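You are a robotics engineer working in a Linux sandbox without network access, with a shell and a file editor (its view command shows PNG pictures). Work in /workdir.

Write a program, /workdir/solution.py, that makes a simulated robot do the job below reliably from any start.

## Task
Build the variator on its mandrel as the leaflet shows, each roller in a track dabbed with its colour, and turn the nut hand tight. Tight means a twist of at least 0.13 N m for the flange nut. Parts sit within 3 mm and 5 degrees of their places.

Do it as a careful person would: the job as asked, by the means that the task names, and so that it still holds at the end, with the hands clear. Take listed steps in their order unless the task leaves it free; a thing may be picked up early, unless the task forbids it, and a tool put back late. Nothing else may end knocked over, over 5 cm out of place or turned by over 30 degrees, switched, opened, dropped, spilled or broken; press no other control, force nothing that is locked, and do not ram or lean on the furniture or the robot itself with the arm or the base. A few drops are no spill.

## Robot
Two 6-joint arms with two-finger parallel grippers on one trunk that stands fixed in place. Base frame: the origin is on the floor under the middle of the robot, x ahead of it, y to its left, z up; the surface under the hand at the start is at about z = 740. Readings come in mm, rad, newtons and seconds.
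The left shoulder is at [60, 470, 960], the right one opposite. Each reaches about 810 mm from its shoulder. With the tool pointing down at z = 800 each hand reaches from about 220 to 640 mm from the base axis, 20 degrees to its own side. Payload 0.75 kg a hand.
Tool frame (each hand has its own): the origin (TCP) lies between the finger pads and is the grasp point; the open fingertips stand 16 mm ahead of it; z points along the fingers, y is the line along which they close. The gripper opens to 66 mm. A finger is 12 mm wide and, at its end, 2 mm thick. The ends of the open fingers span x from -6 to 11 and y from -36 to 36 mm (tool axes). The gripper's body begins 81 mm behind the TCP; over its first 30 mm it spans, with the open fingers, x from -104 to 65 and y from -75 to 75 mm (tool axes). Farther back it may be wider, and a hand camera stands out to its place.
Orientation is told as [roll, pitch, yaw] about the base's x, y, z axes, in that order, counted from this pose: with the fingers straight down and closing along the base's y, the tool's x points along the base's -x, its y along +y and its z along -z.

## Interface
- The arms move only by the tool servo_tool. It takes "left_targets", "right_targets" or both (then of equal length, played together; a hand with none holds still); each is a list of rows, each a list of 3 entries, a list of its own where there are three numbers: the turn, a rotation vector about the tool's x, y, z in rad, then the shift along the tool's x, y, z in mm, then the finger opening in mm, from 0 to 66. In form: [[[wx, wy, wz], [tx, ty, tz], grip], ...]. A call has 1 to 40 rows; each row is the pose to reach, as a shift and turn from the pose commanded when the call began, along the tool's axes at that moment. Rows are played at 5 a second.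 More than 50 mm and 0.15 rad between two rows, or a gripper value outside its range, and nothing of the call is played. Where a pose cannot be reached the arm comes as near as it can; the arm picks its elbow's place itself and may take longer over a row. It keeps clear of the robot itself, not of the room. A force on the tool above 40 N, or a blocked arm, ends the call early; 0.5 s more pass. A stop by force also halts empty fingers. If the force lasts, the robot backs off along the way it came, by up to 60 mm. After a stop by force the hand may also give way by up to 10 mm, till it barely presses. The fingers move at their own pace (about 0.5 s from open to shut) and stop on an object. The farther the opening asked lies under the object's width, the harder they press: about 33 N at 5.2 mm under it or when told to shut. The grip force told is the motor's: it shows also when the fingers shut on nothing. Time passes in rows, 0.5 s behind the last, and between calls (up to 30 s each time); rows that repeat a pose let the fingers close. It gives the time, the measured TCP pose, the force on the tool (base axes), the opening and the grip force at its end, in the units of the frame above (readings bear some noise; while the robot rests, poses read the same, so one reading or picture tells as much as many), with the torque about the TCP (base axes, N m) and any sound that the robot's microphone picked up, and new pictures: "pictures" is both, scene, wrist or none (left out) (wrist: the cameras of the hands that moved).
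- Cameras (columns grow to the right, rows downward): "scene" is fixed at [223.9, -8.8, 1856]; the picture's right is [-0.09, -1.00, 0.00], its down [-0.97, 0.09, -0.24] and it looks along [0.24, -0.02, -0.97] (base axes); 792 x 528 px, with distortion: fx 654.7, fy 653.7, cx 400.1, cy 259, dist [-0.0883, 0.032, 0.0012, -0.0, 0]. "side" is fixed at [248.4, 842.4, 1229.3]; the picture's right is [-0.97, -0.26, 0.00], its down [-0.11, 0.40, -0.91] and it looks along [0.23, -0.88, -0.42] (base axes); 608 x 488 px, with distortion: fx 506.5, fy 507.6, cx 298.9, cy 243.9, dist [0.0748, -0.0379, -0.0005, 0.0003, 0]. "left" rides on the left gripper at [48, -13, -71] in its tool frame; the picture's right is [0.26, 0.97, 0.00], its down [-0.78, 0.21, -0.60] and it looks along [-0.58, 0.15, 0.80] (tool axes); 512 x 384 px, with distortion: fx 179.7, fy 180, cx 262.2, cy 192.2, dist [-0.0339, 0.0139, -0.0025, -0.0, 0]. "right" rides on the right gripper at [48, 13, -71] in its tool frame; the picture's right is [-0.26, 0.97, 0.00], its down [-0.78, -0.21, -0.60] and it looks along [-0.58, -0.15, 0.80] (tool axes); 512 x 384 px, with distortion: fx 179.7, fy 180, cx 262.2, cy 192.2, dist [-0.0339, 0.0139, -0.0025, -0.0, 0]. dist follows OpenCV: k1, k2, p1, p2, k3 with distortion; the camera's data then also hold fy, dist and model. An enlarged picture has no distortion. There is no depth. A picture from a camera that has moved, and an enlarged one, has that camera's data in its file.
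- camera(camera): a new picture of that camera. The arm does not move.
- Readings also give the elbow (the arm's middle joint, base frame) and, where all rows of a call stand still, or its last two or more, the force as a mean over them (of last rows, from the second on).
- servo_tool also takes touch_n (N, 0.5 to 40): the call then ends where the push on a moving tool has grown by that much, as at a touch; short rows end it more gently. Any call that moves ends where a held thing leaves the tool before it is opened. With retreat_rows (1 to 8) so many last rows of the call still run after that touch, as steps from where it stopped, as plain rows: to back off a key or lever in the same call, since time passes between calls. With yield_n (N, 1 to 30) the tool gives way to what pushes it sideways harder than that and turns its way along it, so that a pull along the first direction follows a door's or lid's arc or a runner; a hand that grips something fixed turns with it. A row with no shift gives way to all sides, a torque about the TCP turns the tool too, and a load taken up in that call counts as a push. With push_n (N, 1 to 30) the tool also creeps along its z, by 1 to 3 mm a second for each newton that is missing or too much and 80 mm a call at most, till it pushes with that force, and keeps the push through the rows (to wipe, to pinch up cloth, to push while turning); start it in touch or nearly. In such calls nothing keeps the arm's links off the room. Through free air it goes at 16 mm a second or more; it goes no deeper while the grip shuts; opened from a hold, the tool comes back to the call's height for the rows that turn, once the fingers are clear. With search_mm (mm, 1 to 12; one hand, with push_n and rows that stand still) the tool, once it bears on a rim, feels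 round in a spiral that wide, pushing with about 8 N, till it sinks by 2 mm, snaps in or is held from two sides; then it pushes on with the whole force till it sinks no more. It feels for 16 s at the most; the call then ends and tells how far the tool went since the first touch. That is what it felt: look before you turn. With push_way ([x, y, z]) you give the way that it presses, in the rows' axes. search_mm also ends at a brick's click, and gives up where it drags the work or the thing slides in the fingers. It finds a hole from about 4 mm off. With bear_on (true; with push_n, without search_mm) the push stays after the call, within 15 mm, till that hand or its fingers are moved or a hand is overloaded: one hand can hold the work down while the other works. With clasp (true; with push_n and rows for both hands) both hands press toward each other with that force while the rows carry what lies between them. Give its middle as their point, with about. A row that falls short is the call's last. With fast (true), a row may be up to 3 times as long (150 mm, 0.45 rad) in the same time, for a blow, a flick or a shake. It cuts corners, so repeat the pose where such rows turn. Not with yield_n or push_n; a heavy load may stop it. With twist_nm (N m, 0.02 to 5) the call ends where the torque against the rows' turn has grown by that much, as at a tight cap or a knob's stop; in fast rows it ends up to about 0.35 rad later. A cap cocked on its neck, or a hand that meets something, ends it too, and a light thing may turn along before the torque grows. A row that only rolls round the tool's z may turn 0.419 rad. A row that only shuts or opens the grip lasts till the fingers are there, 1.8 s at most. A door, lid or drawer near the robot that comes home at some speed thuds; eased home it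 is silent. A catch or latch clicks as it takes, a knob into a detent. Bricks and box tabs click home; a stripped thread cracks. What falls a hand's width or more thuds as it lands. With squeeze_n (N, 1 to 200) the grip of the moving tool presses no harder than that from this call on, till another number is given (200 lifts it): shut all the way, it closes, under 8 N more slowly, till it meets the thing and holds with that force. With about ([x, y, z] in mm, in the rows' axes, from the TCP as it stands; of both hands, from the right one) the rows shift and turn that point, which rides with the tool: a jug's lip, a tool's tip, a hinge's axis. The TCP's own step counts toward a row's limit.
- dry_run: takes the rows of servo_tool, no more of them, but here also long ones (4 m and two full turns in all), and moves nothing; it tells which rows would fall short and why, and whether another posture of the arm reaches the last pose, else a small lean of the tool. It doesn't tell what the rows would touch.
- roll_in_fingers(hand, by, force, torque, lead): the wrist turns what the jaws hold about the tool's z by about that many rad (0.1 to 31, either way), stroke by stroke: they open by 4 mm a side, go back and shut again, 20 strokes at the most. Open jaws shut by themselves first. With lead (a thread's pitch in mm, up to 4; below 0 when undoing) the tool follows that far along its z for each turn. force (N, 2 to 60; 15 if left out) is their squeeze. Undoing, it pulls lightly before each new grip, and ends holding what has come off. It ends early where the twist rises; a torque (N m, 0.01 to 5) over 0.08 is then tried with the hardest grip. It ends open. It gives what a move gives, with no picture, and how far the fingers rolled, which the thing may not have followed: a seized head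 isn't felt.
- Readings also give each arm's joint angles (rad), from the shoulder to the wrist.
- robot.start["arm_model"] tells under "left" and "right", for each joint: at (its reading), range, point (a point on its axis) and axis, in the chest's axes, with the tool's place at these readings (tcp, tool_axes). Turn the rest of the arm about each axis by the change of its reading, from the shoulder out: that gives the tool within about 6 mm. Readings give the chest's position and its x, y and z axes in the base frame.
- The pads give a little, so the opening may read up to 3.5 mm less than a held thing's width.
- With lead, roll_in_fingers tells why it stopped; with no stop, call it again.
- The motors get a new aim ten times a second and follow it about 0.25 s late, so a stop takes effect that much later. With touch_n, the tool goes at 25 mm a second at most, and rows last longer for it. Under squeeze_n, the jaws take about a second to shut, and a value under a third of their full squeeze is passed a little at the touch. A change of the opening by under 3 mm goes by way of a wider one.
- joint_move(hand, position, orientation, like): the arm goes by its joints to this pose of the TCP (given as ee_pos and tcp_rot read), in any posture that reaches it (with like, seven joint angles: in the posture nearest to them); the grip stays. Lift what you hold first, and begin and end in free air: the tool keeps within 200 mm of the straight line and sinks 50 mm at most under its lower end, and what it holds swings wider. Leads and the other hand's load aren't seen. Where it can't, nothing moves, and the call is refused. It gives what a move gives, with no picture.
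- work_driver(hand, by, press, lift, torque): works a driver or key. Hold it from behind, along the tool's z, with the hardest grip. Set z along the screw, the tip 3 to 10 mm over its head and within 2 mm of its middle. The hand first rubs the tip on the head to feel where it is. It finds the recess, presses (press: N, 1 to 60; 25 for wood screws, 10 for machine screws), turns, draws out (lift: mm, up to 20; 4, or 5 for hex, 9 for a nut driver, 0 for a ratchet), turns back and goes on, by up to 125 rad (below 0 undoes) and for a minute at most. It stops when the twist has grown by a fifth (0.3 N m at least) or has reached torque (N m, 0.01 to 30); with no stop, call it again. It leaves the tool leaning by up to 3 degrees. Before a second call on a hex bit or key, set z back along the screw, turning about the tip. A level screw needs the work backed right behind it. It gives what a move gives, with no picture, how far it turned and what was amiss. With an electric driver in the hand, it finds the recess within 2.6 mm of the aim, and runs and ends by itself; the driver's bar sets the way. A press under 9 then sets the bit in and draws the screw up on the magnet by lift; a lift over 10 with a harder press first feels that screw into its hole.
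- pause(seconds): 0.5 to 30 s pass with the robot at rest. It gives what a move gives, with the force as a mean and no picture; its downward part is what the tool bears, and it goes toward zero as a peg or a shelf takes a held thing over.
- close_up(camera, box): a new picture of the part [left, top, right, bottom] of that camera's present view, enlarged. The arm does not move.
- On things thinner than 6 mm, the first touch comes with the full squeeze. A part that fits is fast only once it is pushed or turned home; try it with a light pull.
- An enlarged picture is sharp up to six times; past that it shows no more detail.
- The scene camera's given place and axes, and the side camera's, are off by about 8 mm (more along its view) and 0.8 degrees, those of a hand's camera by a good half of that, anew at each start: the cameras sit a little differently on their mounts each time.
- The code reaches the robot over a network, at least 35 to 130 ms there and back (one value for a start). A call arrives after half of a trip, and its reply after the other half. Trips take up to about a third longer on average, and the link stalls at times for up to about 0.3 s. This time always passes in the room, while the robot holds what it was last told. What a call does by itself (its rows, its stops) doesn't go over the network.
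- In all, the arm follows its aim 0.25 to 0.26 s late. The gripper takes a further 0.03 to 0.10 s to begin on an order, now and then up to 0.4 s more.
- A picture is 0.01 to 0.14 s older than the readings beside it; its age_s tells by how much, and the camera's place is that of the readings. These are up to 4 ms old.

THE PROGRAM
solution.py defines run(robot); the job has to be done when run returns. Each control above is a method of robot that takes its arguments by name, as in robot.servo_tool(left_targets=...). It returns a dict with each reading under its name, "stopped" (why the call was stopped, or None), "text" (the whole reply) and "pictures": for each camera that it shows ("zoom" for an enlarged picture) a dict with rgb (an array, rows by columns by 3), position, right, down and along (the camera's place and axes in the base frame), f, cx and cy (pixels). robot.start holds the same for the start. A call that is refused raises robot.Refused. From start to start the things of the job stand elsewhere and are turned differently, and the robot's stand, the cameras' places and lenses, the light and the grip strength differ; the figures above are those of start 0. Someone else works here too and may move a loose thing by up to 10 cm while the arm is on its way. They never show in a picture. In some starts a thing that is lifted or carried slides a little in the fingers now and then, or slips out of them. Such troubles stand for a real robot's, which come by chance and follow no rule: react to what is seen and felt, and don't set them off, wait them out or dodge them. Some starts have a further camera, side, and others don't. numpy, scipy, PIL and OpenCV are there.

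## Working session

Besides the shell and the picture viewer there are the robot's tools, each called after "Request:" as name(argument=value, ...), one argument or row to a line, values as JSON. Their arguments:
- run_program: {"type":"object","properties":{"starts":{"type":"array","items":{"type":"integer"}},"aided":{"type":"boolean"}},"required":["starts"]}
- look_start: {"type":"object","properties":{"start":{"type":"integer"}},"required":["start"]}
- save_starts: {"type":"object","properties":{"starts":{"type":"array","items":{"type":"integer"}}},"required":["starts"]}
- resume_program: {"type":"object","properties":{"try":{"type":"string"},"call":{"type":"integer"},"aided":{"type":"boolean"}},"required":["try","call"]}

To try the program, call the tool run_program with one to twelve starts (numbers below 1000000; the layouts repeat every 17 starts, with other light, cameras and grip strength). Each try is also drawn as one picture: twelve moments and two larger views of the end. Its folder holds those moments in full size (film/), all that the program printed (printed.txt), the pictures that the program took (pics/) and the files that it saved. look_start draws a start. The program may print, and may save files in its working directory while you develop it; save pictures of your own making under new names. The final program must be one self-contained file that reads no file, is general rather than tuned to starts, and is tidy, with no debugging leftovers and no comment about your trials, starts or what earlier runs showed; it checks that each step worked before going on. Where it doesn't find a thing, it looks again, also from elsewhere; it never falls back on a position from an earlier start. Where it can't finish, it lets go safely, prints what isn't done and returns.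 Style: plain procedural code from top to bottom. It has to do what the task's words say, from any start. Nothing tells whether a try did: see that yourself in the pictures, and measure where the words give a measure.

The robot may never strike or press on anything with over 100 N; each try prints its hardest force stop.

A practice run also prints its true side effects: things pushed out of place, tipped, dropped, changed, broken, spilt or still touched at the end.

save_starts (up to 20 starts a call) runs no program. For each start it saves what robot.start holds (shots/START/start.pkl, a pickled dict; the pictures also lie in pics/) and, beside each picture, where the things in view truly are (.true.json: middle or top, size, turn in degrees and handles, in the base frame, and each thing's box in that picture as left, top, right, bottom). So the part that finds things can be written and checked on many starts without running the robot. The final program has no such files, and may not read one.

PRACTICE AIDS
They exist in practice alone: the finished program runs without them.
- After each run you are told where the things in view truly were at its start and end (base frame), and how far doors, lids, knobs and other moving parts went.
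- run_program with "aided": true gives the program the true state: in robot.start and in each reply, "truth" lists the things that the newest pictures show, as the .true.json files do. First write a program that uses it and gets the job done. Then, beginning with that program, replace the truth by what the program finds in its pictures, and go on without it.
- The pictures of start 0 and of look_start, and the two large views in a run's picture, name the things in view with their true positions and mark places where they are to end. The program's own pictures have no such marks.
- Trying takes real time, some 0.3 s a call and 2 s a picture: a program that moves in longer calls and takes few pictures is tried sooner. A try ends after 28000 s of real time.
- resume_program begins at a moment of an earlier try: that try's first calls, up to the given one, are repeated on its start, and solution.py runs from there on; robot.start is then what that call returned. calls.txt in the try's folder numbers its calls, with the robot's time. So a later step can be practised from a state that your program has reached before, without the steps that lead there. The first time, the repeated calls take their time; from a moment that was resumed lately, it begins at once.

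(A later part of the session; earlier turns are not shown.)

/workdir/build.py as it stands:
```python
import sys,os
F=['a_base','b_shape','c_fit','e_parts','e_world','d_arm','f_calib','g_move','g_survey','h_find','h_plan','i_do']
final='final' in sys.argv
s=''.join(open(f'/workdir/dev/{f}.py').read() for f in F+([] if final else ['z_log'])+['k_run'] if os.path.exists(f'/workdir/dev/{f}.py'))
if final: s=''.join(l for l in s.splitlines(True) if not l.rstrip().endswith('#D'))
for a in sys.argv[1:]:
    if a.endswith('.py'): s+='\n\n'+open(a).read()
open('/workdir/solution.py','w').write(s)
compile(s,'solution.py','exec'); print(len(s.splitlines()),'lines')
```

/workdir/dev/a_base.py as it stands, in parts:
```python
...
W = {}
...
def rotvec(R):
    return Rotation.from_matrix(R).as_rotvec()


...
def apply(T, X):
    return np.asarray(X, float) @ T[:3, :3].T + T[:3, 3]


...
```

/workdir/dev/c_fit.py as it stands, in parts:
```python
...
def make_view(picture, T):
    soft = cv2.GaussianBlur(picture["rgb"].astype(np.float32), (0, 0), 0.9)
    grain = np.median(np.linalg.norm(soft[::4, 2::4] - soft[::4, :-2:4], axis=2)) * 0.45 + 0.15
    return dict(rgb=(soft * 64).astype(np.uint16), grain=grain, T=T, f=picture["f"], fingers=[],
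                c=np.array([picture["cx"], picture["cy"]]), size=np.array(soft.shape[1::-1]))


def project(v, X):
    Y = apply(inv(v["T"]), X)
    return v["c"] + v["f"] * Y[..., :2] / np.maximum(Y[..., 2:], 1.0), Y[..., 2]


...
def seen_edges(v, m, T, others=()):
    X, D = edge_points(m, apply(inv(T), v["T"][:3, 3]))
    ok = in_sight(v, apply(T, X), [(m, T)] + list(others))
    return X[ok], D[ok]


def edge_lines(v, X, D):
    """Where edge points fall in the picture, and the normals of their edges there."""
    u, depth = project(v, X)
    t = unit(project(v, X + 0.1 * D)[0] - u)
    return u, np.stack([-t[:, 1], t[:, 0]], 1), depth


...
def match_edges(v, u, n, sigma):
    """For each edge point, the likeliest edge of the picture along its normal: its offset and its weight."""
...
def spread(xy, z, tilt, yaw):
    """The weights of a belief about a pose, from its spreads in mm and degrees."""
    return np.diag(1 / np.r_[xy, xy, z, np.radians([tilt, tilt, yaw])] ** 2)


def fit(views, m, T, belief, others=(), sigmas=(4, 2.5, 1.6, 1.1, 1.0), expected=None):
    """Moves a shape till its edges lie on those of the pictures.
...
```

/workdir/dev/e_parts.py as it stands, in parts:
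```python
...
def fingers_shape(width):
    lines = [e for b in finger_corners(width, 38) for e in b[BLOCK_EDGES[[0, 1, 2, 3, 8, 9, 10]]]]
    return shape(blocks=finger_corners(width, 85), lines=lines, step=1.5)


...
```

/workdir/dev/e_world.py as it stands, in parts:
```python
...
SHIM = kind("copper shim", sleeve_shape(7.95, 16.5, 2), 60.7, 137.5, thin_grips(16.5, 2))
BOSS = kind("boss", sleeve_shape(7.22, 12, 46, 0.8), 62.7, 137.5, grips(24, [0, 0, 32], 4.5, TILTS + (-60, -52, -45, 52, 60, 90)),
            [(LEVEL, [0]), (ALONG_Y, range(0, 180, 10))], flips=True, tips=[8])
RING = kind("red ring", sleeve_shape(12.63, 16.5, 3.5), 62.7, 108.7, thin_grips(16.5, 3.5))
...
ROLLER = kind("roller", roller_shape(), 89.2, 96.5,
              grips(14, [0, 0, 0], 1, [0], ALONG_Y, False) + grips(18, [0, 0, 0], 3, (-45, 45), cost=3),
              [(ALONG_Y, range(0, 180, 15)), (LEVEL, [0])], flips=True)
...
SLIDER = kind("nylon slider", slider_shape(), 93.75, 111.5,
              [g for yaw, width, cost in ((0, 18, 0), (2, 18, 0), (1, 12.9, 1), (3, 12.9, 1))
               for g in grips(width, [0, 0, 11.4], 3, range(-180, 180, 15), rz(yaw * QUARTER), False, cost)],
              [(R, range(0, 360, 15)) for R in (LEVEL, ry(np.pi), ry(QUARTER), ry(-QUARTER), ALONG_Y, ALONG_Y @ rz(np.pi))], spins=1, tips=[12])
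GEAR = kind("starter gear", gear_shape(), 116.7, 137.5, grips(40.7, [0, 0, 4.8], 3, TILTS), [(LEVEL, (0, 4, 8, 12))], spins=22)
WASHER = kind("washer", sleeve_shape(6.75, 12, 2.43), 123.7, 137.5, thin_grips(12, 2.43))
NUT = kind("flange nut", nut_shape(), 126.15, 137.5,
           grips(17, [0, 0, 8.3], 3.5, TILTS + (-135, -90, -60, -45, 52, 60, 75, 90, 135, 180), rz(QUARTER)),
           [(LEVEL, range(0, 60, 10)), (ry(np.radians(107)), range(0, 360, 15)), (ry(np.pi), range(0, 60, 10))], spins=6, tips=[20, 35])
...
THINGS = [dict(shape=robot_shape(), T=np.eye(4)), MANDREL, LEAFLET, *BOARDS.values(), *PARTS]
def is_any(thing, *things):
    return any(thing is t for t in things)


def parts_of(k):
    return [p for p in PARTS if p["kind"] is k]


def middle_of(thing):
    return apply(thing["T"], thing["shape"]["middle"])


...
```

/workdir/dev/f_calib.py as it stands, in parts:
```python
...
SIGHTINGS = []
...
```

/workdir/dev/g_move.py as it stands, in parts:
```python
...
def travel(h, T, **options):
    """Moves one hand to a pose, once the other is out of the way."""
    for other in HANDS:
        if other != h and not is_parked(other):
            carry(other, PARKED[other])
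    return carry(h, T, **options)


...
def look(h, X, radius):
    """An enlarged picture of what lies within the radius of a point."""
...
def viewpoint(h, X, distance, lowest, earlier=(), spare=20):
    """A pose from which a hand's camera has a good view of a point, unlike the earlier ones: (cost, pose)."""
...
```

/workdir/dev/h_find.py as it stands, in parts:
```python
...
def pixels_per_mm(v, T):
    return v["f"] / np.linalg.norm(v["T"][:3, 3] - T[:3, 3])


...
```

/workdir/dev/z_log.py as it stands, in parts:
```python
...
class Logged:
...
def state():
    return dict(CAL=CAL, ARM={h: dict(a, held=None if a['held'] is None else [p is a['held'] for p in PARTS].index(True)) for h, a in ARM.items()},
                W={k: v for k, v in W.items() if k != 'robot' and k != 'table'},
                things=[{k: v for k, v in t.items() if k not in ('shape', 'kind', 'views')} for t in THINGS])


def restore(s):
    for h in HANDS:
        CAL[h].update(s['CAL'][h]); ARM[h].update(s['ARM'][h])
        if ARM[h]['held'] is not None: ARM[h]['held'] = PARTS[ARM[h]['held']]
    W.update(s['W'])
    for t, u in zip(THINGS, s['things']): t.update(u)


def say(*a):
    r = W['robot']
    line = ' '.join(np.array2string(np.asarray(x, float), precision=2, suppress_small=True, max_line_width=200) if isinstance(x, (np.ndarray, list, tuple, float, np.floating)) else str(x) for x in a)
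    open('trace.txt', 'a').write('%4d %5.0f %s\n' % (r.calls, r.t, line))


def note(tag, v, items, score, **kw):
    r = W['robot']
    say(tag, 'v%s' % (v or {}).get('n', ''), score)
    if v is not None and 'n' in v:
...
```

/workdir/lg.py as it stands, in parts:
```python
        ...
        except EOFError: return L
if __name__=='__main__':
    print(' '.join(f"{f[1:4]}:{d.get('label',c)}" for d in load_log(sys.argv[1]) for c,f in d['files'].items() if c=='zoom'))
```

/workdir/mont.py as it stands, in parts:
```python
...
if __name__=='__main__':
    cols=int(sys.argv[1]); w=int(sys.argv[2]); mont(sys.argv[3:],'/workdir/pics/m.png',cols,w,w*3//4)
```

Request:
run_program(
  starts=[34,35,36],
  aided=true,
)

```text
start 34: the program ran to its end; ended at 174 s after 102 calls; force stops 0; side effects: none; picture: runs/015_start34/film.png
truly, at the start (base frame, mm): variator mandrel middle [533.0, 18.0, 809.0], turned -151.0 degrees; copper shim middle [374.0, 309.0, 758.0], turned -86.0 degrees; pulley boss middle [537.0, 346.0, 772.0], turned 48.0 degrees; red restrictor ring middle [384.0, 170.0, 759.0], turned -86.0 degrees; sliding pulley face middle [593.0, 228.0, 771.0], turned -95.0 degrees; yellow roller middle [383.0, -160.0, 758.0], turned -180.0 degrees; blue roller middle [428.0, -160.0, 758.0], turned -180.0 degrees; yellow roller middle [383.0, -208.0, 758.0], turned -180.0 degrees; blue roller middle [428.0, -208.0, 758.0], turned -180.0 degrees; yellow roller middle [383.0, -256.0, 758.0], turned -180.0 degrees; blue roller middle [428.0, -256.0, 758.0], turned -180.0 degrees; ramp plate middle [366.0, -383.0, 754.0], turned 72.0 degrees; nylon slider middle [600.0, -388.0, 747.0], turned 100.0 degrees; nylon slider middle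 [311.0, -89.0, 747.0], turned 126.0 degrees; nylon slider middle [563.0, -363.0, 747.0], turned -116.0 degrees; starter gear middle [533.0, -298.0, 758.0], turned -90.0 degrees
truly, at the end (base frame, mm): variator mandrel middle [533.0, 18.0, 809.0], turned -151.0 degrees; copper shim middle [374.0, 309.0, 758.0], turned -86.0 degrees; pulley boss middle [537.0, 346.0, 772.0], turned 48.0 degrees; red restrictor ring middle [384.0, 170.0, 759.0], turned -86.0 degrees; sliding pulley face middle [593.0, 228.0, 771.0], turned -95.0 degrees; yellow roller middle [383.0, -160.0, 758.0], turned -180.0 degrees; blue roller middle [428.0, -160.0, 758.0], turned -180.0 degrees; yellow roller middle [383.0, -208.0, 758.0], turned -180.0 degrees; blue roller middle [428.0, -208.0, 758.0], turned -180.0 degrees; yellow roller middle [383.0, -256.0, 758.0], turned -180.0 degrees; blue roller middle [428.0, -256.0, 758.0], turned -180.0 degrees; ramp plate middle [366.0, -383.0, 754.0], turned 72.0 degrees; nylon slider middle [600.0, -388.0, 747.0], turned 100.0 degrees; nylon slider middle [311.0, -89.0, 747.0], turned 126.0 degrees; nylon slider middle [563.0, -363.0, 747.0], turned -116.0 degrees; starter gear middle [533.0, -298.0, 758.0], turned -90.0 degrees
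['flange nut']

start 35: the program ran to its end; ended at 160 s after 101 calls; force stops 0; side effects: none; picture: runs/015_start35/film.png
truly, at the start (base frame, mm): variator mandrel middle [652.0, 136.0, 809.0], turned 91.0 degrees; copper shim middle [431.0, 468.0, 758.0], turned -89.0 degrees; pulley boss middle [527.0, 197.0, 763.0], turned -114.0 degrees; red restrictor ring middle [435.0, 328.0, 759.0], turned -89.0 degrees; sliding pulley face middle [480.0, 68.0, 762.0], turned 163.0 degrees; yellow roller middle [448.0, -83.0, 758.0], turned -177.0 degrees; blue roller middle [493.0, -81.0, 758.0], turned -177.0 degrees; yellow roller middle [450.0, -131.0, 758.0], turned -177.0 degrees; blue roller middle [495.0, -129.0, 758.0], turned -177.0 degrees; yellow roller middle [452.0, -179.0, 758.0], turned -177.0 degrees; blue roller middle [497.0, -177.0, 758.0], turned -177.0 degrees; ramp plate middle [641.0, -33.0, 758.0], turned 38.0 degrees; nylon slider middle [397.0, -133.0, 746.0], turned 34.0 degrees; nylon slider middle [727.0, -201.0, 747.0], turned 53.0 degrees; nylon slider middle [386.0, -93.0, 746.0], turned -172.0 degrees; starter gear middle [603.0, -215.0, 758.0], turned -87.0 degrees
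truly, at the end (base frame, mm): variator mandrel middle [652.0, 136.0, 809.0], turned 91.0 degrees; copper shim middle [431.0, 468.0, 758.0], turned -89.0 degrees; pulley boss middle [527.0, 197.0, 763.0], turned -114.0 degrees; red restrictor ring middle [435.0, 328.0, 759.0], turned -89.0 degrees; sliding pulley face middle [480.0, 68.0, 762.0], turned 163.0 degrees; yellow roller middle [448.0, -83.0, 758.0], turned -177.0 degrees; blue roller middle [493.0, -81.0, 758.0], turned -177.0 degrees; yellow roller middle [450.0, -131.0, 758.0], turned -177.0 degrees; blue roller middle [495.0, -129.0, 758.0], turned -177.0 degrees; yellow roller middle [452.0, -179.0, 758.0], turned -177.0 degrees; blue roller middle [497.0, -177.0, 758.0], turned -177.0 degrees; ramp plate middle [641.0, -33.0, 758.0], turned 38.0 degrees; nylon slider middle [397.0, -133.0, 746.0], turned 34.0 degrees; nylon slider middle [727.0, -201.0, 747.0], turned 53.0 degrees; nylon slider middle [386.0, -93.0, 746.0], turned -172.0 degrees; starter gear middle [603.0, -215.0, 758.0], turned -87.0 degrees
['flange nut']

start 36: the program ran to its end; ended at 114 s after 83 calls; force stops 0; side effects: none; picture: runs/015_start36/film.png
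truly, at the start (base frame, mm): variator mandrel middle [430.0, 78.0, 809.0], turned -97.0 degrees; copper shim middle [266.0, 398.0, 758.0], turned -89.0 degrees; pulley boss middle [267.0, 125.0, 763.0], turned 73.0 degrees; red restrictor ring middle [269.0, 258.0, 759.0], turned -89.0 degrees; sliding pulley face middle [480.0, 325.0, 771.0], turned 170.0 degrees; yellow roller middle [285.0, -113.0, 758.0], turned -176.0 degrees; blue roller middle [330.0, -109.0, 758.0], turned -176.0 degrees; yellow roller middle [289.0, -161.0, 758.0], turned -176.0 degrees; blue roller middle [334.0, -157.0, 758.0], turned -176.0 degrees; yellow roller middle [293.0, -208.0, 758.0], turned -176.0 degrees; blue roller middle [337.0, -205.0, 758.0], turned -176.0 degrees; ramp plate middle [434.0, -129.0, 764.0], turned -86.0 degrees; nylon slider middle [266.0, -337.0, 747.0], turned 61.0 degrees; nylon slider middle [569.0, -120.0, 747.0], turned -69.0 degrees; nylon slider middle [583.0, -271.0, 747.0], turned 87.0 degrees; starter gear middle [445.0, -239.0, 758.0], turned -86.0 degrees
truly, at the end (base frame, mm): variator mandrel middle [430.0, 78.0, 809.0], turned -97.0 degrees; copper shim middle [266.0, 398.0, 758.0], turned -89.0 degrees; pulley boss middle [267.0, 125.0, 763.0], turned 73.0 degrees; red restrictor ring middle [269.0, 258.0, 759.0], turned -89.0 degrees; sliding pulley face middle [480.0, 325.0, 771.0], turned 170.0 degrees; yellow roller middle [285.0, -113.0, 758.0], turned -176.0 degrees; blue roller middle [330.0, -109.0, 758.0], turned -176.0 degrees; yellow roller middle [289.0, -161.0, 758.0], turned -176.0 degrees; blue roller middle [334.0, -157.0, 758.0], turned -176.0 degrees; yellow roller middle [293.0, -208.0, 758.0], turned -176.0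 degrees; blue roller middle [337.0, -205.0, 758.0], turned -176.0 degrees; ramp plate middle [434.0, -129.0, 764.0], turned -86.0 degrees; nylon slider middle [266.0, -337.0, 747.0], turned 61.0 degrees; nylon slider middle [569.0, -120.0, 747.0], turned -69.0 degrees; nylon slider middle [583.0, -271.0, 747.0], turned 87.0 degrees; starter gear middle [445.0, -239.0, 758.0], turned -86.0 degrees
[]
```

```bash
cd /workdir; for s in 34 35 36; do echo == $s; cat runs/015_start$s/trace.txt; done
```

```text
== 34
  57    47 mandrel v39 0.74
  59    50 mandrel v40 0.76
  61    54 mandrel v41 0.77
  63    60 mandrel v42 0.76
  66    69 mandrel v43 0.79
  68    71 mandrel v44 0.69
  70    76 mandrel v45 0.75
  72    81 mandrel v46 0.72
  72    81 stand copper shim v 0.86
  72    81 stand red ring v 0.86
  72    81 stand starter gear v 0.44
  72    81 stand washer v 0.72
  72    81 stand roller v 0.62
  72    81 stand roller v 0.52
  72    81 stand roller v 0.73
  72    81 stand roller v 0.74
  72    81 stand roller v 0.73
  72    81 stand roller v 0.68
  72    81 map sliding pulley face v 0.73
  72    81 map ramp plate v 0.81
  72    81 map v 0
  74    90 examine nylon slider v47 [0.29 0.8  0.42]
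  76    94 examine nylon slider v48 [0.48 0.77 0.28]
  78    98 examine nylon slider v49 [0.41 0.83 0.4 ]
  81   109 examine boss v50 [0.29 0.26]
  83   112 examine boss v51 [0.61 0.51]
  86   122 examine flange nut v52 [0.29]
  88   124 examine flange nut v53 [0.34]
  91   136 examine flange nut v54 [0.2]
  94   147 examine flange nut v55 [0.22]
  97   158 examine flange nut v56 [0.35]
  99   162 examine flange nut v57 [0.39]
 102   173 examine flange nut v58 [0.34]
 102   173 CHECKPOINT survey cpu 17.
== 35
  57    49 mandrel v39 0.8
  59    53 mandrel v40 0.72
  61    58 mandrel v41 0.79
  63    60 mandrel v42 0.79
  66    69 mandrel v43 0.24
  68    72 mandrel v44 0.69
  70    76 mandrel v45 0.75
  72    78 mandrel v46 0.78
  74    82 mandrel v47 0.78
  74    82 stand copper shim v 0.84
  74    82 stand red ring v 0.8
  74    82 stand starter gear v 0.39
  74    82 stand washer v 0.67
  74    82 stand roller v 0.74
  74    82 stand roller v 0.7
  74    82 stand roller v 0.58
  74    82 stand roller v 0.6
  74    82 stand roller v 0.59
  74    82 stand roller v 0.65
  74    82 map sliding pulley face v 0.73
  74    82 map ramp plate v 0.78
  74    82 map v 0
  76    98 examine nylon slider v48 [0.19 0.83 0.13 0.24]
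  78   102 examine nylon slider v49 [0.54 0.72 0.11 0.38]
  80   105 examine nylon slider v50 [0.39 0.74 0.11 0.28]
  83   117 examine boss v51 [0.15 0.11 0.13]
  85   121 examine boss v52 [0.55 0.15 0.36]
  87   126 examine flange nut v53 [0.33 0.12 0.49]
  89   128 examine boss v54 [0.25 0.14 0.18]
  92   141 examine flange nut v55 [0.19 0.12 0.27]
  94   144 examine starter gear v56 [0.26 0.58 0.27]
  96   146 examine boss v57 [0.63 0.32]
  98   150 examine flange nut v58 [0.19]
 101   160 examine flange nut v59 [0.33]
 101   160 CHECKPOINT survey cpu 23.67
== 36
  57    47 mandrel v39 0.79
  59    51 mandrel v40 0.84
  61    56 mandrel v41 0.84
  63    61 mandrel v42 0.81
  66    69 mandrel v43 0.68
  68    72 mandrel v44 0.76
  70    76 mandrel v45 0.74
  72    78 mandrel v46 0.75
  72    78 stand copper shim v 0.82
  72    78 stand red ring v 0.81
  72    78 stand starter gear v 0.45
  72    78 stand washer v 0.74
  72    78 stand roller v 0.68
  72    78 stand roller v 0.62
  72    78 stand roller v 0.55
  72    78 stand roller v 0.64
  72    78 stand roller v 0.62
  72    78 stand roller v 0.55
  72    78 map sliding pulley face v 0.77
  72    78 map ramp plate v 0.72
  72    78 map v 0
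  74    91 examine nylon slider v47 [0.4  0.69 0.26]
  76    94 examine nylon slider v48 [0.46 0.83 0.23]
  78    97 examine nylon slider v49 [0.38 0.83 0.29]
  80   102 examine boss v50 [0.67 0.19]
  83   114 examine flange nut v51 [0.7]
  83   114 CHECKPOINT survey cpu 16.78
```

```bash
cd /workdir; cat mont.py lg.py; cat > nt.py <<'EOF'
"""python3 nt.py rundir tagprefix [cols w] [n1,n2..] -> pics/m.png : the notes of a run, with the fitted edges drawn"""
from dv import *
def load_notes(run):
    out=[]; f=open(run+'/notes.pkl','rb')
    while True:
        try: out.append(pickle.load(f))
        except EOFError: return out
def view_of(run,d):
    v=dict(d['view']); rgb=cv2.imread(run+'/v%03d.png'%d['n'])[...,::-1]
    v['rgb']=make_view(dict(rgb=rgb,f=1,cx=0,cy=0),None)['rgb']; v['sharp']=rgb
    v['fingers']=[(fingers_shape(v['width']),v['tool'],-0.8)]
    return v
def sheet(ims,cols,w,out='/workdir/pics/m.png'):
    h=w*3//4; ims=[cv2.resize(i,(w,h),interpolation=cv2.INTER_AREA) for i in ims]
    ims+=[np.zeros((h,w,3),np.uint8)]*(-len(ims)%cols)
    cv2.imwrite(out,np.vstack([np.hstack(ims[k:k+cols]) for k in range(0,len(ims),cols)]))
def drawn(run,d,marks=True):
    v=view_of(run,d); v['name']=''
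    items=[(THINGS[i]['shape'],T) for i,T in d['items']]
    rest=[(t['shape'],T) for t,T in zip(THINGS,d['things']) if T is not None and all(np.linalg.norm(T[:3,3]-U[:3,3])>6 or t['shape'] is not m for m,U in items)]
    im=np.ascontiguousarray(v['sharp'][...,::-1])
    for m,T in items*marks:
        X,D=seen_edges(v,m,T,rest+[it for it in items if it[1] is not T])
        if len(X)==0: continue
        u,n,_=edge_lines(v,apply(T,X),D@T[:3,:3].T); o,w=match_edges(v,u,n,1.0)
        for p,ww in zip(u,w): cv2.circle(im,tuple((p*16).astype(int)),18,(0,255,0) if ww>0.4 else (255,0,255),-1,cv2.LINE_AA,4)
    cv2.putText(im,'%s %d %s %s'%(run.split('start')[-1],d['n'],d['tag'][:22],np.round(np.max(d['score']),2)),(3,22),0,0.8,(0,0,255),2)
    return im
if __name__=='__main__':
    ims=[]
    for run in sys.argv[1].split(','):
        run=sorted(glob.glob('/workdir/runs/*'+run))[-1]
        N=[d for d in load_notes(run) if d['tag'].startswith(sys.argv[2])]
        if len(sys.argv)>5: N=[d for d in N if d['n'] in eval(sys.argv[5]+',')]
        ims+=[drawn(run,d) for d in N]
    print(len(ims)); sheet(ims,int(sys.argv[3]),int(sys.argv[4]))
EOF
python3 nt.py start34,start35 examine 6 320
```

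```text
import sys,cv2,numpy as np
def mont(files,out,cols=3,w=512,h=384,label=True):
    ims=[]
    for f in files:
        a=cv2.imread(f) if isinstance(f,str) else f
        s=min(w/a.shape[1],h/a.shape[0]); a=cv2.resize(a,None,fx=s,fy=s,interpolation=cv2.INTER_AREA if s<1 else cv2.INTER_CUBIC)
        b=np.zeros((h,w,3),np.uint8); b[:min(h,a.shape[0]),:min(w,a.shape[1])]=a[:h,:w]
        if label and isinstance(f,str): cv2.putText(b,f.split('/')[-1][:-4],(3,14),0,0.45,(255,0,255),1)
        ims.append(b)
    while len(ims)%cols: ims.append(np.zeros((h,w,3),np.uint8))
    cv2.imwrite(out,np.vstack([np.hstack(ims[i:i+cols]) for i in range(0,len(ims),cols)]))
if __name__=='__main__':
    cols=int(sys.argv[1]); w=int(sys.argv[2]); mont(sys.argv[3:],'/workdir/pics/m.png',cols,w,w*3//4)
import pickle,glob,sys
def load_log(d):
    f = open(d + '/log.pkl', 'rb'); L = []
    while True:
        try: L.append(pickle.load(f))
        except EOFError: return L
if __name__=='__main__':
    print(' '.join(f"{f[1:4]}:{d.get('label',c)}" for d in load_log(sys.argv[1]) for c,f in d['files'].items() if c=='zoom'))
24
```

View /workdir/pics/m.png

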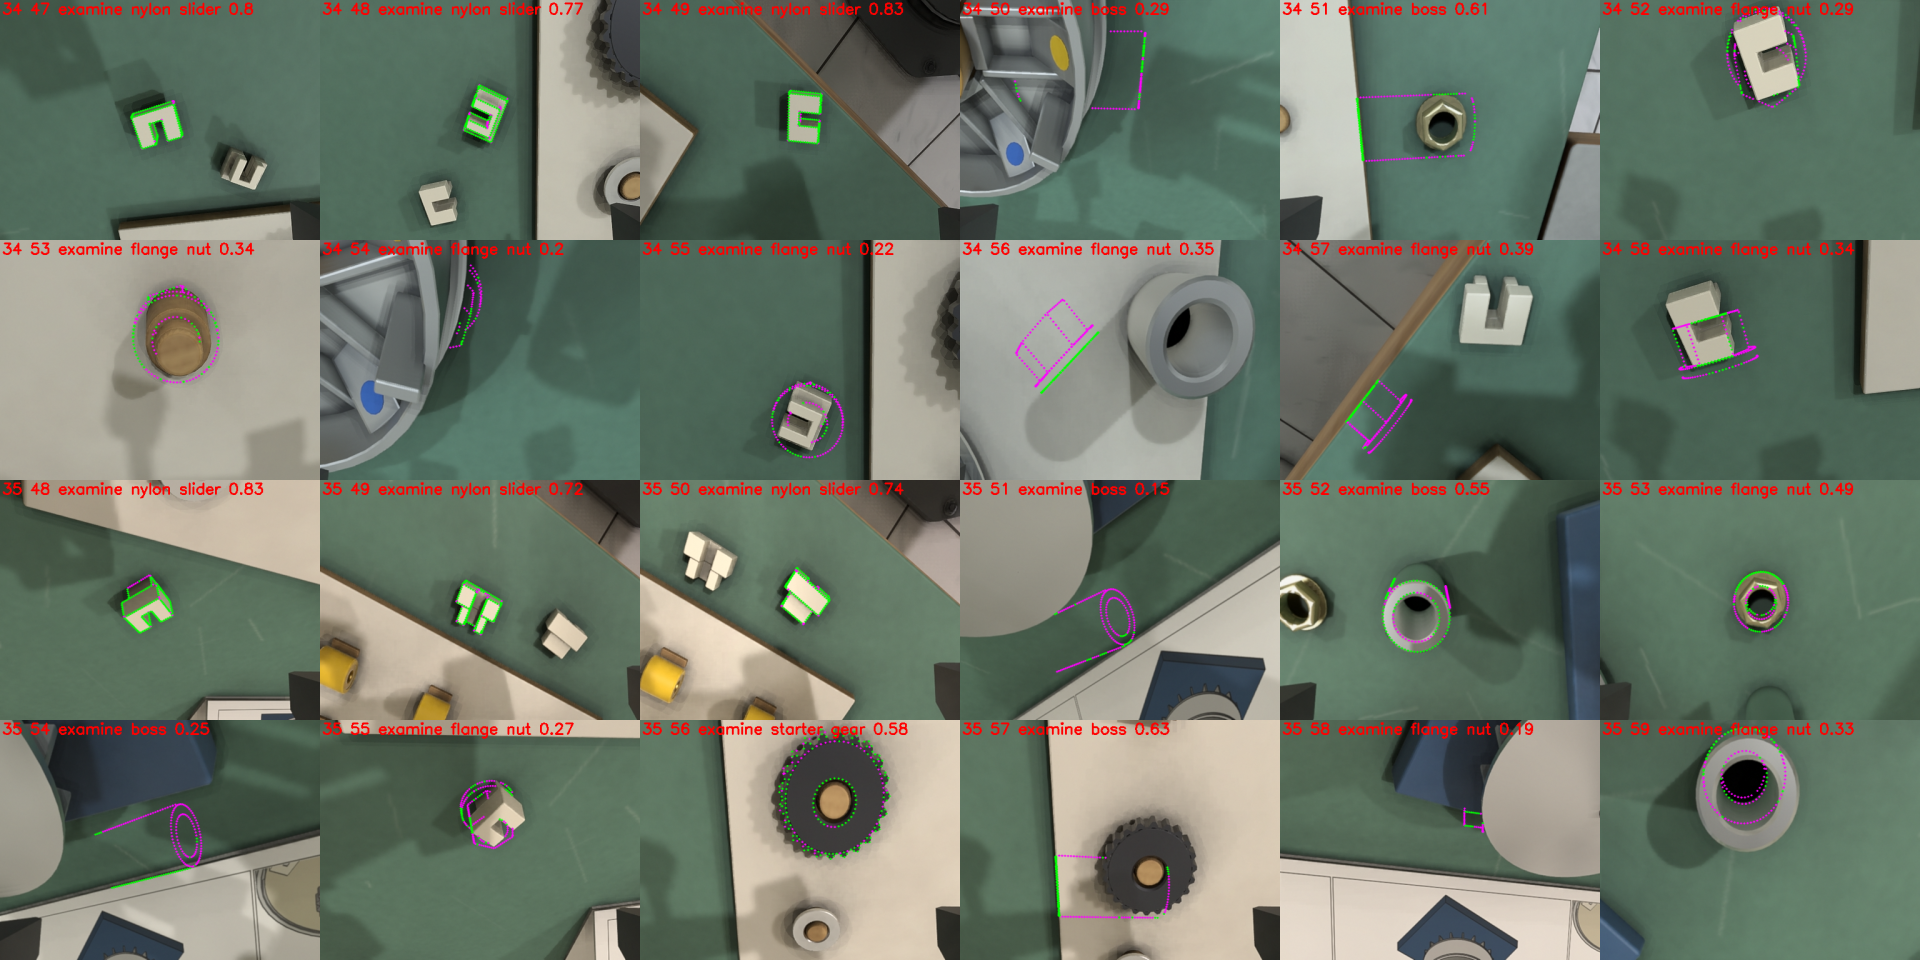

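```bash
cd /workdir; cat > t1.py <<'EOF'
from nt import *
ims=[]
def crop(im,c,r=110): 
    im=cv2.copyMakeBorder(im,r,r,r,r,cv2.BORDER_CONSTANT); x,y=int(c[0])+r,int(c[1])+r
    return cv2.resize(im[y-r*3//4:y+r*3//4,x-r:x+r],(640,480),interpolation=cv2.INTER_CUBIC)
for run,ns in (('015_start34',(51,)),('015_start35',(53,52)),('015_start36',(50,51))):
    run='runs/'+run
    for d in load_notes(run):
        if d['n'] in ns:
            v=view_of(run,d); i,T=d['items'][0]; c=project(v,apply(T,THINGS[i]['shape']['middle']))[0]
            if run.endswith('34'): c=c+[80,0]
            print(v['size'],pixels_per_mm(v,T),T[:3,3],np.degrees(rotvec(T[:3,:3])))
            ims+=[crop(drawn(run,d,False),c),crop(drawn(run,d),c)]
sheet(ims,4,480)
EOF
python3 t1.py
```

```text
[512 384] 3.411252743737357 [439.57 359.33 757.77] [   4.14 -132.03 -116.49]
[512 384] 3.215581778814599 [528.85 206.31 740.02] [ 0.01  0.04 25.12]
[512 384] 3.3621822206123793 [476.14 215.76 749.79] [-59.75 164.12  -2.7 ]
[512 384] 3.1278478838158184 [267.28 122.55 739.97] [-0.07  0.04  3.69]
[512 384] 4.198214783789119 [534.15 214.03 736.55] [ 0.03  0.26 50.31]
```

View /workdir/pics/m.png

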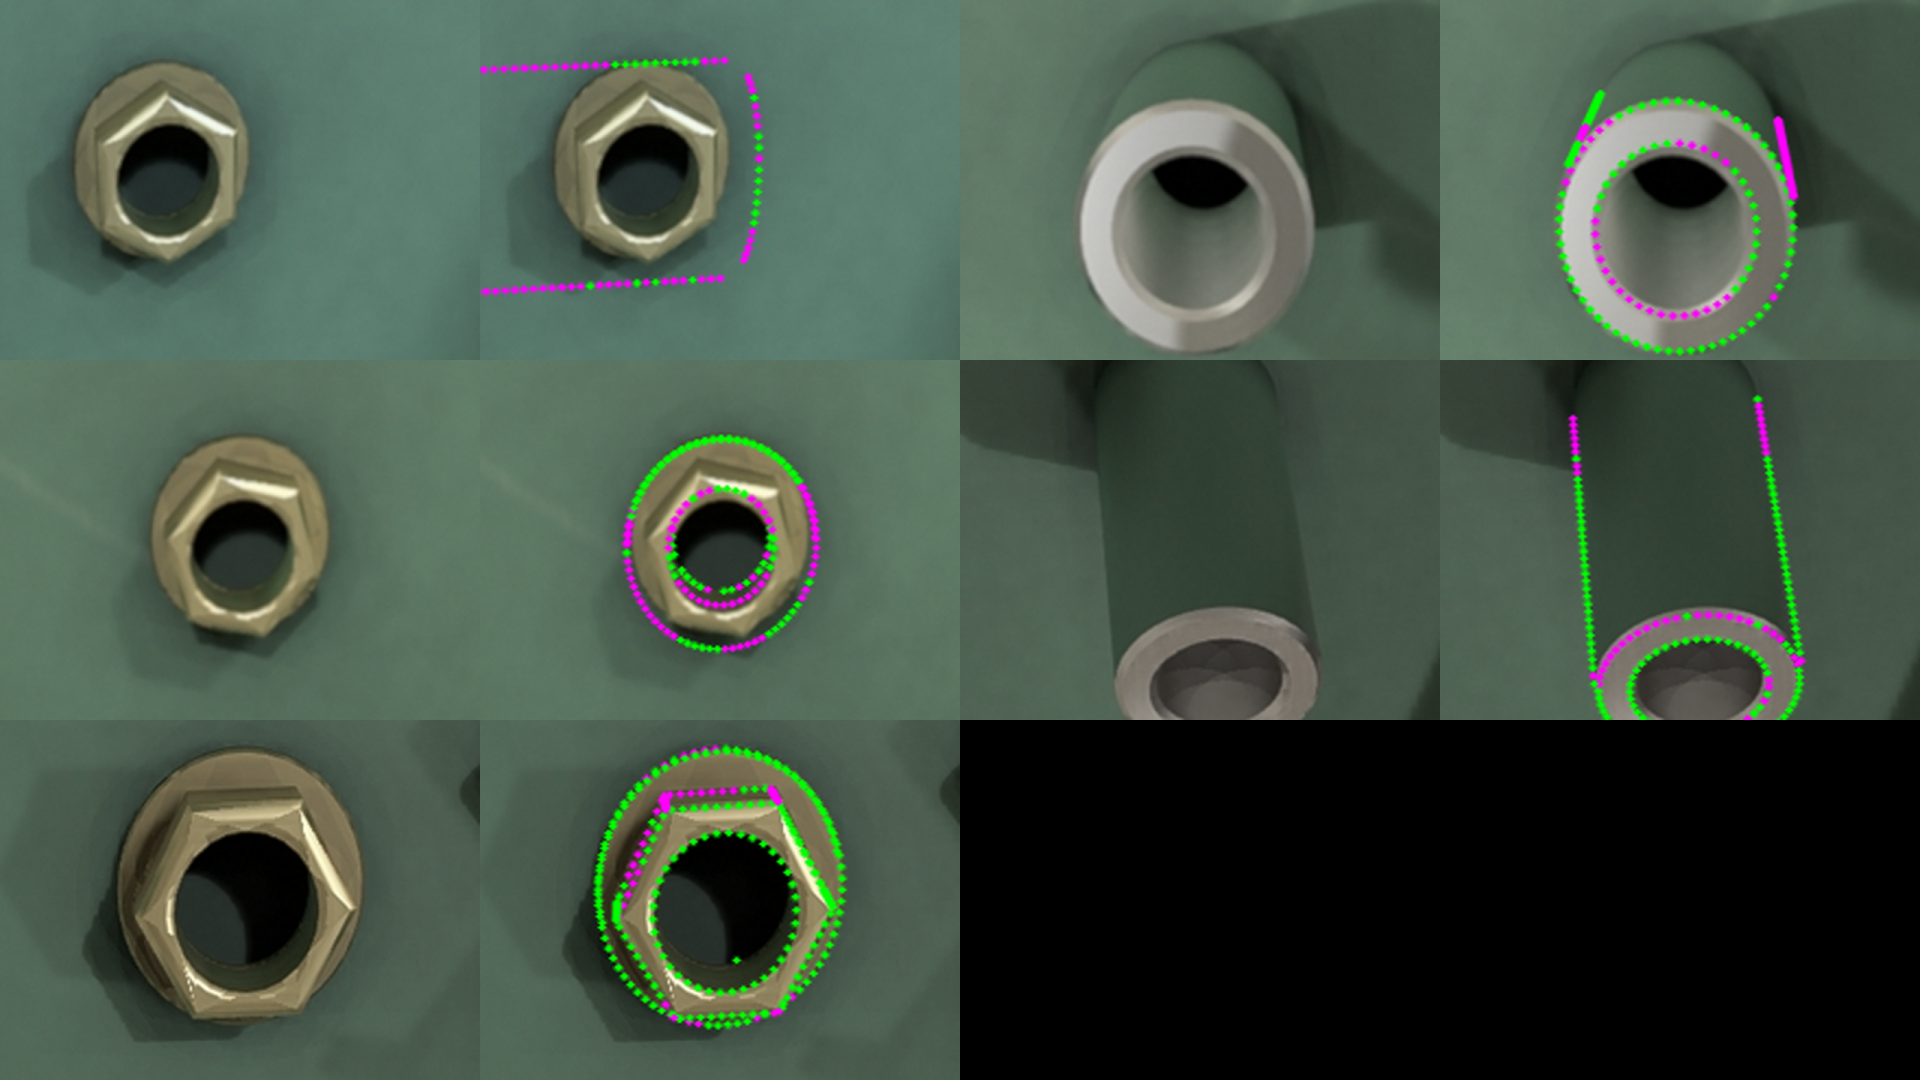

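```bash
cd /workdir; python3 - <<'EOF'
import re
s=open('dev/z_log.py').read()
s=s.replace("""                things=[{k""","""                sightings=[dict(s, thing=[t is s['thing'] for t in THINGS].index(True)) for s in SIGHTINGS],
                things=[{k""")
s=s.replace("""    for t, u in zip(THINGS, s['things']): t.update(u)
""","""    for t, u in zip(THINGS, s['things']): t.update(u)
    SIGHTINGS[:] = [dict(u, thing=THINGS[u['thing']]) for u in s.get('sightings', [])]
    W['table'] = s.get('table')


def resume(robot, path):
    robot = Logged(robot)
    restore(pickle.load(open(path, 'rb')))
    W['robot'] = robot
    robot.calls = int(path[-8:-4])
    return robot
""")
open('dev/z_log.py','w').write(s)
EOF
cat > x1.py <<'EOF'
def run(robot):
    resume(robot, '/workdir/runs/015_start36/ck0083.pkl')
    for h, kinds in (('left', (NUT, BOSS, SHIM, RING)), ('right', (WASHER, GEAR, ROLLER, SLIDER))):
        for k in kinds:
            p = parts_of(k)[1 if k in (ROLLER, SLIDER) else 0] if is_any(k, ROLLER, SLIDER) else parts_of(k)[0]
            earlier = []
            for n in range(4):
                X = middle_of(p)
                c, T = viewpoint(h, X, 110 + p['shape']['radius'], 790, earlier)
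                earlier.append(T)
                travel(h, T)
                v = look(h, X, p['shape']['radius'] + 8)
                note('multi ' + k['name'], v, [(p['shape'], p['T'])], 0)
EOF
sed -i 's/1 if k in (ROLLER, SLIDER) else 0/1/' x1.py; python3 build.py x1.py
```

```text
1557 lines
```

Request:
resume_program(
  try="015_start36",
  call=83,
)

```text
start 36: the program ran to its end; ended at 252 s after 65 calls; force stops 0; side effects: none; picture: runs/016_start36/film.png
truly, at the start (base frame, mm): variator mandrel middle [430.0, 78.0, 809.0], turned -97.0 degrees; copper shim middle [266.0, 398.0, 758.0], turned -89.0 degrees; pulley boss middle [267.0, 125.0, 763.0], turned 73.0 degrees; red restrictor ring middle [269.0, 258.0, 759.0], turned -89.0 degrees; sliding pulley face middle [480.0, 325.0, 771.0], turned 170.0 degrees; yellow roller middle [285.0, -113.0, 758.0], turned -176.0 degrees; blue roller middle [330.0, -109.0, 758.0], turned -176.0 degrees; yellow roller middle [289.0, -161.0, 758.0], turned -176.0 degrees; blue roller middle [334.0, -157.0, 758.0], turned -176.0 degrees; yellow roller middle [293.0, -208.0, 758.0], turned -176.0 degrees; blue roller middle [337.0, -205.0, 758.0], turned -176.0 degrees; ramp plate middle [434.0, -129.0, 764.0], turned -86.0 degrees; nylon slider middle [266.0, -337.0, 747.0], turned 61.0 degrees; nylon slider middle [569.0, -120.0, 747.0], turned -69.0 degrees; nylon slider middle [583.0, -271.0, 747.0], turned 87.0 degrees; starter gear middle [445.0, -239.0, 758.0], turned -86.0 degrees
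truly, at the end (base frame, mm): variator mandrel middle [430.0, 78.0, 809.0], turned -97.0 degrees; copper shim middle [266.0, 398.0, 758.0], turned -89.0 degrees; pulley boss middle [267.0, 125.0, 763.0], turned 73.0 degrees; red restrictor ring middle [269.0, 258.0, 759.0], turned -89.0 degrees; sliding pulley face middle [480.0, 325.0, 771.0], turned 170.0 degrees; yellow roller middle [285.0, -113.0, 758.0], turned -176.0 degrees; blue roller middle [330.0, -109.0, 758.0], turned -176.0 degrees; yellow roller middle [289.0, -161.0, 758.0], turned -176.0 degrees; blue roller middle [334.0, -157.0, 758.0], turned -176.0 degrees; yellow roller middle [293.0, -208.0, 758.0], turned -176.0 degrees; blue roller middle [337.0, -205.0, 758.0], turned -176.0 degrees; ramp plate middle [434.0, -129.0, 764.0], turned -86.0 degrees; nylon slider middle [266.0, -337.0, 747.0], turned 61.0 degrees; nylon slider middle [569.0, -120.0, 747.0], turned -69.0 degrees; nylon slider middle [583.0, -271.0, 747.0], turned 87.0 degrees; starter gear middle [445.0, -239.0, 758.0], turned -86.0 degrees
```

```bash
cd /workdir; python3 nt.py 016_start36 multi 8 240
```

```text
32
```

View /workdir/pics/m.png

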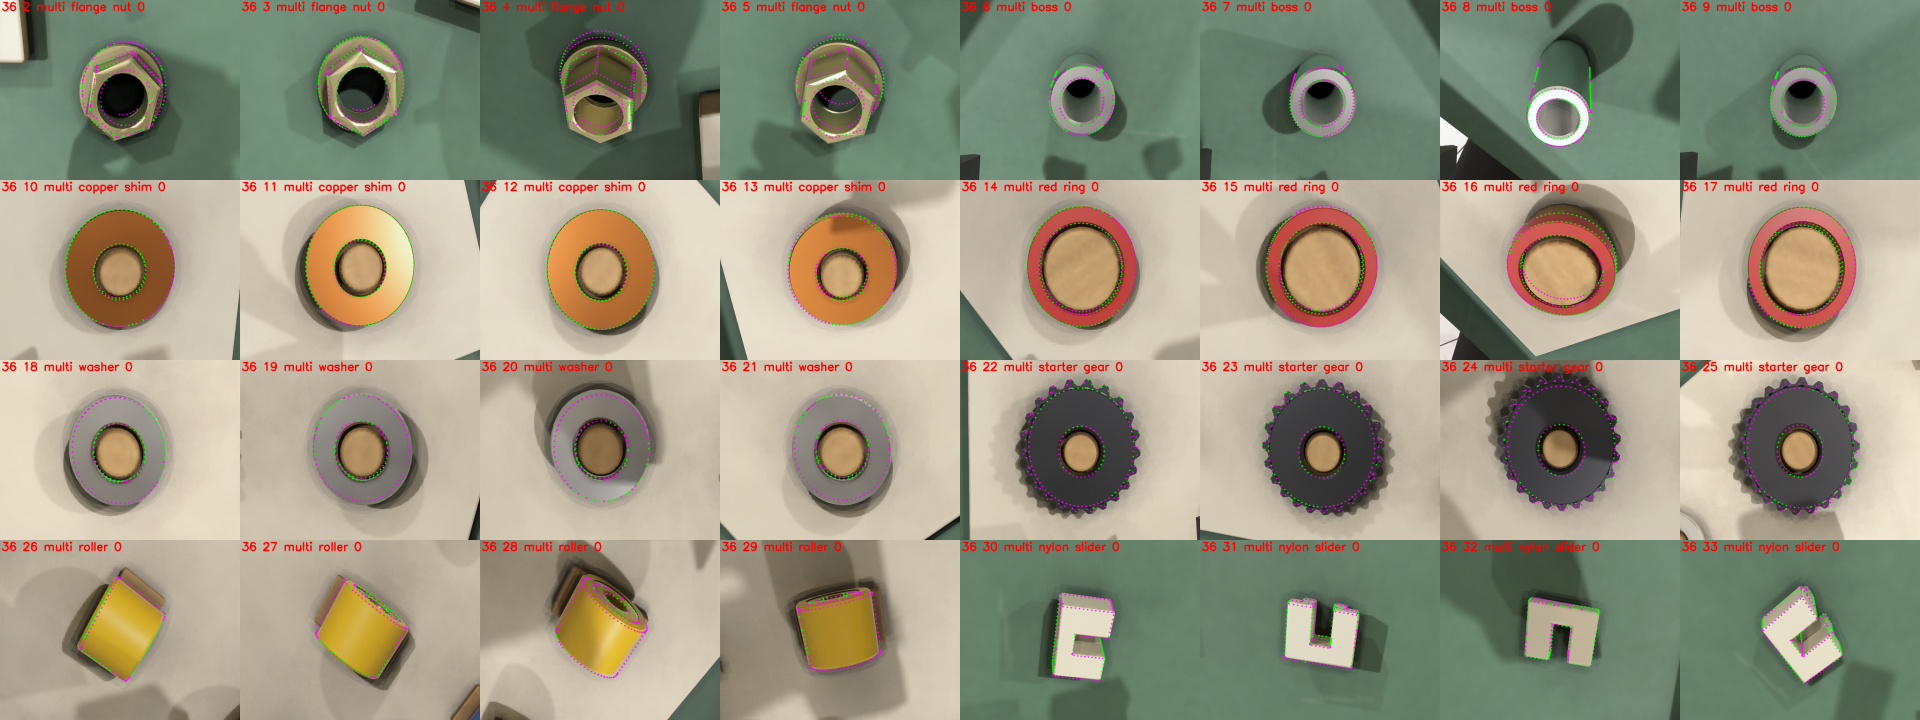

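```bash
cd /workdir; cat > t2.py <<'EOF'
from nt import *
run='runs/016_start36'
N=load_notes(run)
for g in range(0,32,4):
    D=N[g:g+4]; V=[view_of(run,d) for d in D]; i,T=D[0]['items'][0]; m=THINGS[i]['shape']
    print(D[0]['tag'],'ppm',round(pixels_per_mm(V[0],T),1),'start',T[:3,3])
    sig=(10,7,5,3,2,1.5,1.2)
    R,sc,c,H=fit(V,m,T,spread(5,4,0.5,15),sigmas=sig); print('  joint',R[:3,3],round(sc,2))
    for v in V:
        R2,sc,c,H=fit([v],m,R,spread(5,4,0.1,15),sigmas=sig[2:]);R3,sc3,c,H=fit([v],m,R,spread(5,0.01,0.1,15),sigmas=sig[2:]); print('   free',R2[:3,3]-R[:3,3],round(sc,2),' z fixed',R3[:2,3]-R[:2,3],round(sc3,2))
ims=[]
for d in N[:4]+N[4:8:2]:
    im=drawn(run,d,False); ims.append(im[40:340,56:456])
sheet(ims,3,640)
EOF
python3 t2.py
```

```text
multi flange nut ppm 6.7 start [534.15 214.03 736.55]
  joint [533.71 213.85 739.77] 0.54
   free [-0.23 -0.33 -2.04] 0.71  z fixed [-0.19 -0.04] 0.58
   free [ 0.11  0.05 -0.27] 0.65  z fixed [0.08 0.04] 0.63
   free [-0.17 -0.09  0.09] 0.66  z fixed [-0.15 -0.03] 0.66
   free [0.05 0.08 0.2 ] 0.62  z fixed [0.12 0.04] 0.61
multi boss ppm 3.8 start [267.28 122.55 739.97]
  joint [267.18 122.99 740.09] 0.59
   free [ 0.4  -0.01 -1.15] 0.58  z fixed [ 0.17 -0.09] 0.54
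   free [-0.11  0.15 -0.4 ] 0.62  z fixed [-0.18  0.08] 0.64
   free [-1.18 -0.96 -2.35] 0.52  z fixed [-0.19 -0.34] 0.56
   free [ 0.01 -0.07 -0.16] 0.63  z fixed [-0.02 -0.01] 0.67
multi copper shim ppm 6.3 start [266.06 396.44 757.01]
  joint [266.15 396.52 757.13] 0.72
   free [-0.13  0.01  0.64] 0.83  z fixed [-0.03  0.03] 0.78
   free [-0.17 -0.2  -0.9 ] 0.84  z fixed [-0.23 -0.18] 0.81
   free [-0.06 -0.14  0.67] 0.86  z fixed [0.03 0.02] 0.81
   free [0.26 0.14 0.25] 0.81  z fixed [0.24 0.02] 0.81
multi red ring ppm 6.1 start [268.71 255.97 757.15]
  joint [268.61 256.31 757.5 ] 0.66
   free [ 0.04 -0.06 -0.09] 0.67  z fixed [ 0.02 -0.07] 0.67
   free [-0.   -0.06  0.24] 0.65  z fixed [0.02 0.03] 0.66
   free [0.07 0.01 0.03] 0.71  z fixed [ 0.05 -0.01] 0.71
   free [ 0.02  0.14 -0.17] 0.67  z fixed [0.04 0.14] 0.67
multi washer ppm 7.0 start [ 504.89 -235.67  756.16]
  joint [ 504.99 -235.92  758.14] 0.43
   free [-0.5   0.07  2.23] 0.75  z fixed [-0.41 -0.1 ] 0.54
   free [0.35 0.9  3.98] 0.75  z fixed [0.12 0.27] 0.46
   free [ 0.28 -1.07  3.78] 0.75  z fixed [ 0.05 -0.3 ] 0.48
   free [-0.28  0.44  3.54] 0.73  z fixed [0.01 0.14] 0.55
multi starter gear ppm 5.1 start [ 444.72 -240.22  755.04]
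  joint [ 445.26 -240.5   756.75] 0.44
   free [-0.52 -0.03  1.92] 0.63  z fixed [-0.47  0.03] 0.49
   free [0.07 0.6  1.7 ] 0.61  z fixed [0.1  0.55] 0.52
   free [ 0.35 -0.65  1.93] 0.65  z fixed [ 0.42 -0.57] 0.51
   free [-0.28  0.17  1.84] 0.65  z fixed [-0.27  0.02] 0.46
multi roller ppm 7.7 start [ 288.86 -161.76  757.98]
  joint [ 289.41 -161.83  757.37] 0.55
   free [-0.22  0.09  0.48] 0.54  z fixed [-0.17  0.11] 0.55
   free [-0.08  0.07  0.54] 0.65  z fixed [-0.05  0.  ] 0.64
   free [ 0.08 -0.05  0.24] 0.71  z fixed [0.01 0.01] 0.71
   free [-0.2  -0.39  1.74] 0.68  z fixed [-0.12 -0.21] 0.6
multi nylon slider ppm 6.9 start [ 583.54 -272.54  739.98]
  joint [ 583.7  -272.56  739.38] 0.7
   free [-0.11  0.03  0.16] 0.87  z fixed [-0.04  0.05] 0.86
   free [0.09 0.26 1.05] 0.74  z fixed [0.05 0.1 ] 0.71
   free [ 0.01 -0.22  0.64] 0.72  z fixed [ 0.01 -0.15] 0.71
   free [-0.01 -0.09  0.1 ] 0.75  z fixed [ 0.02 -0.11] 0.74
```

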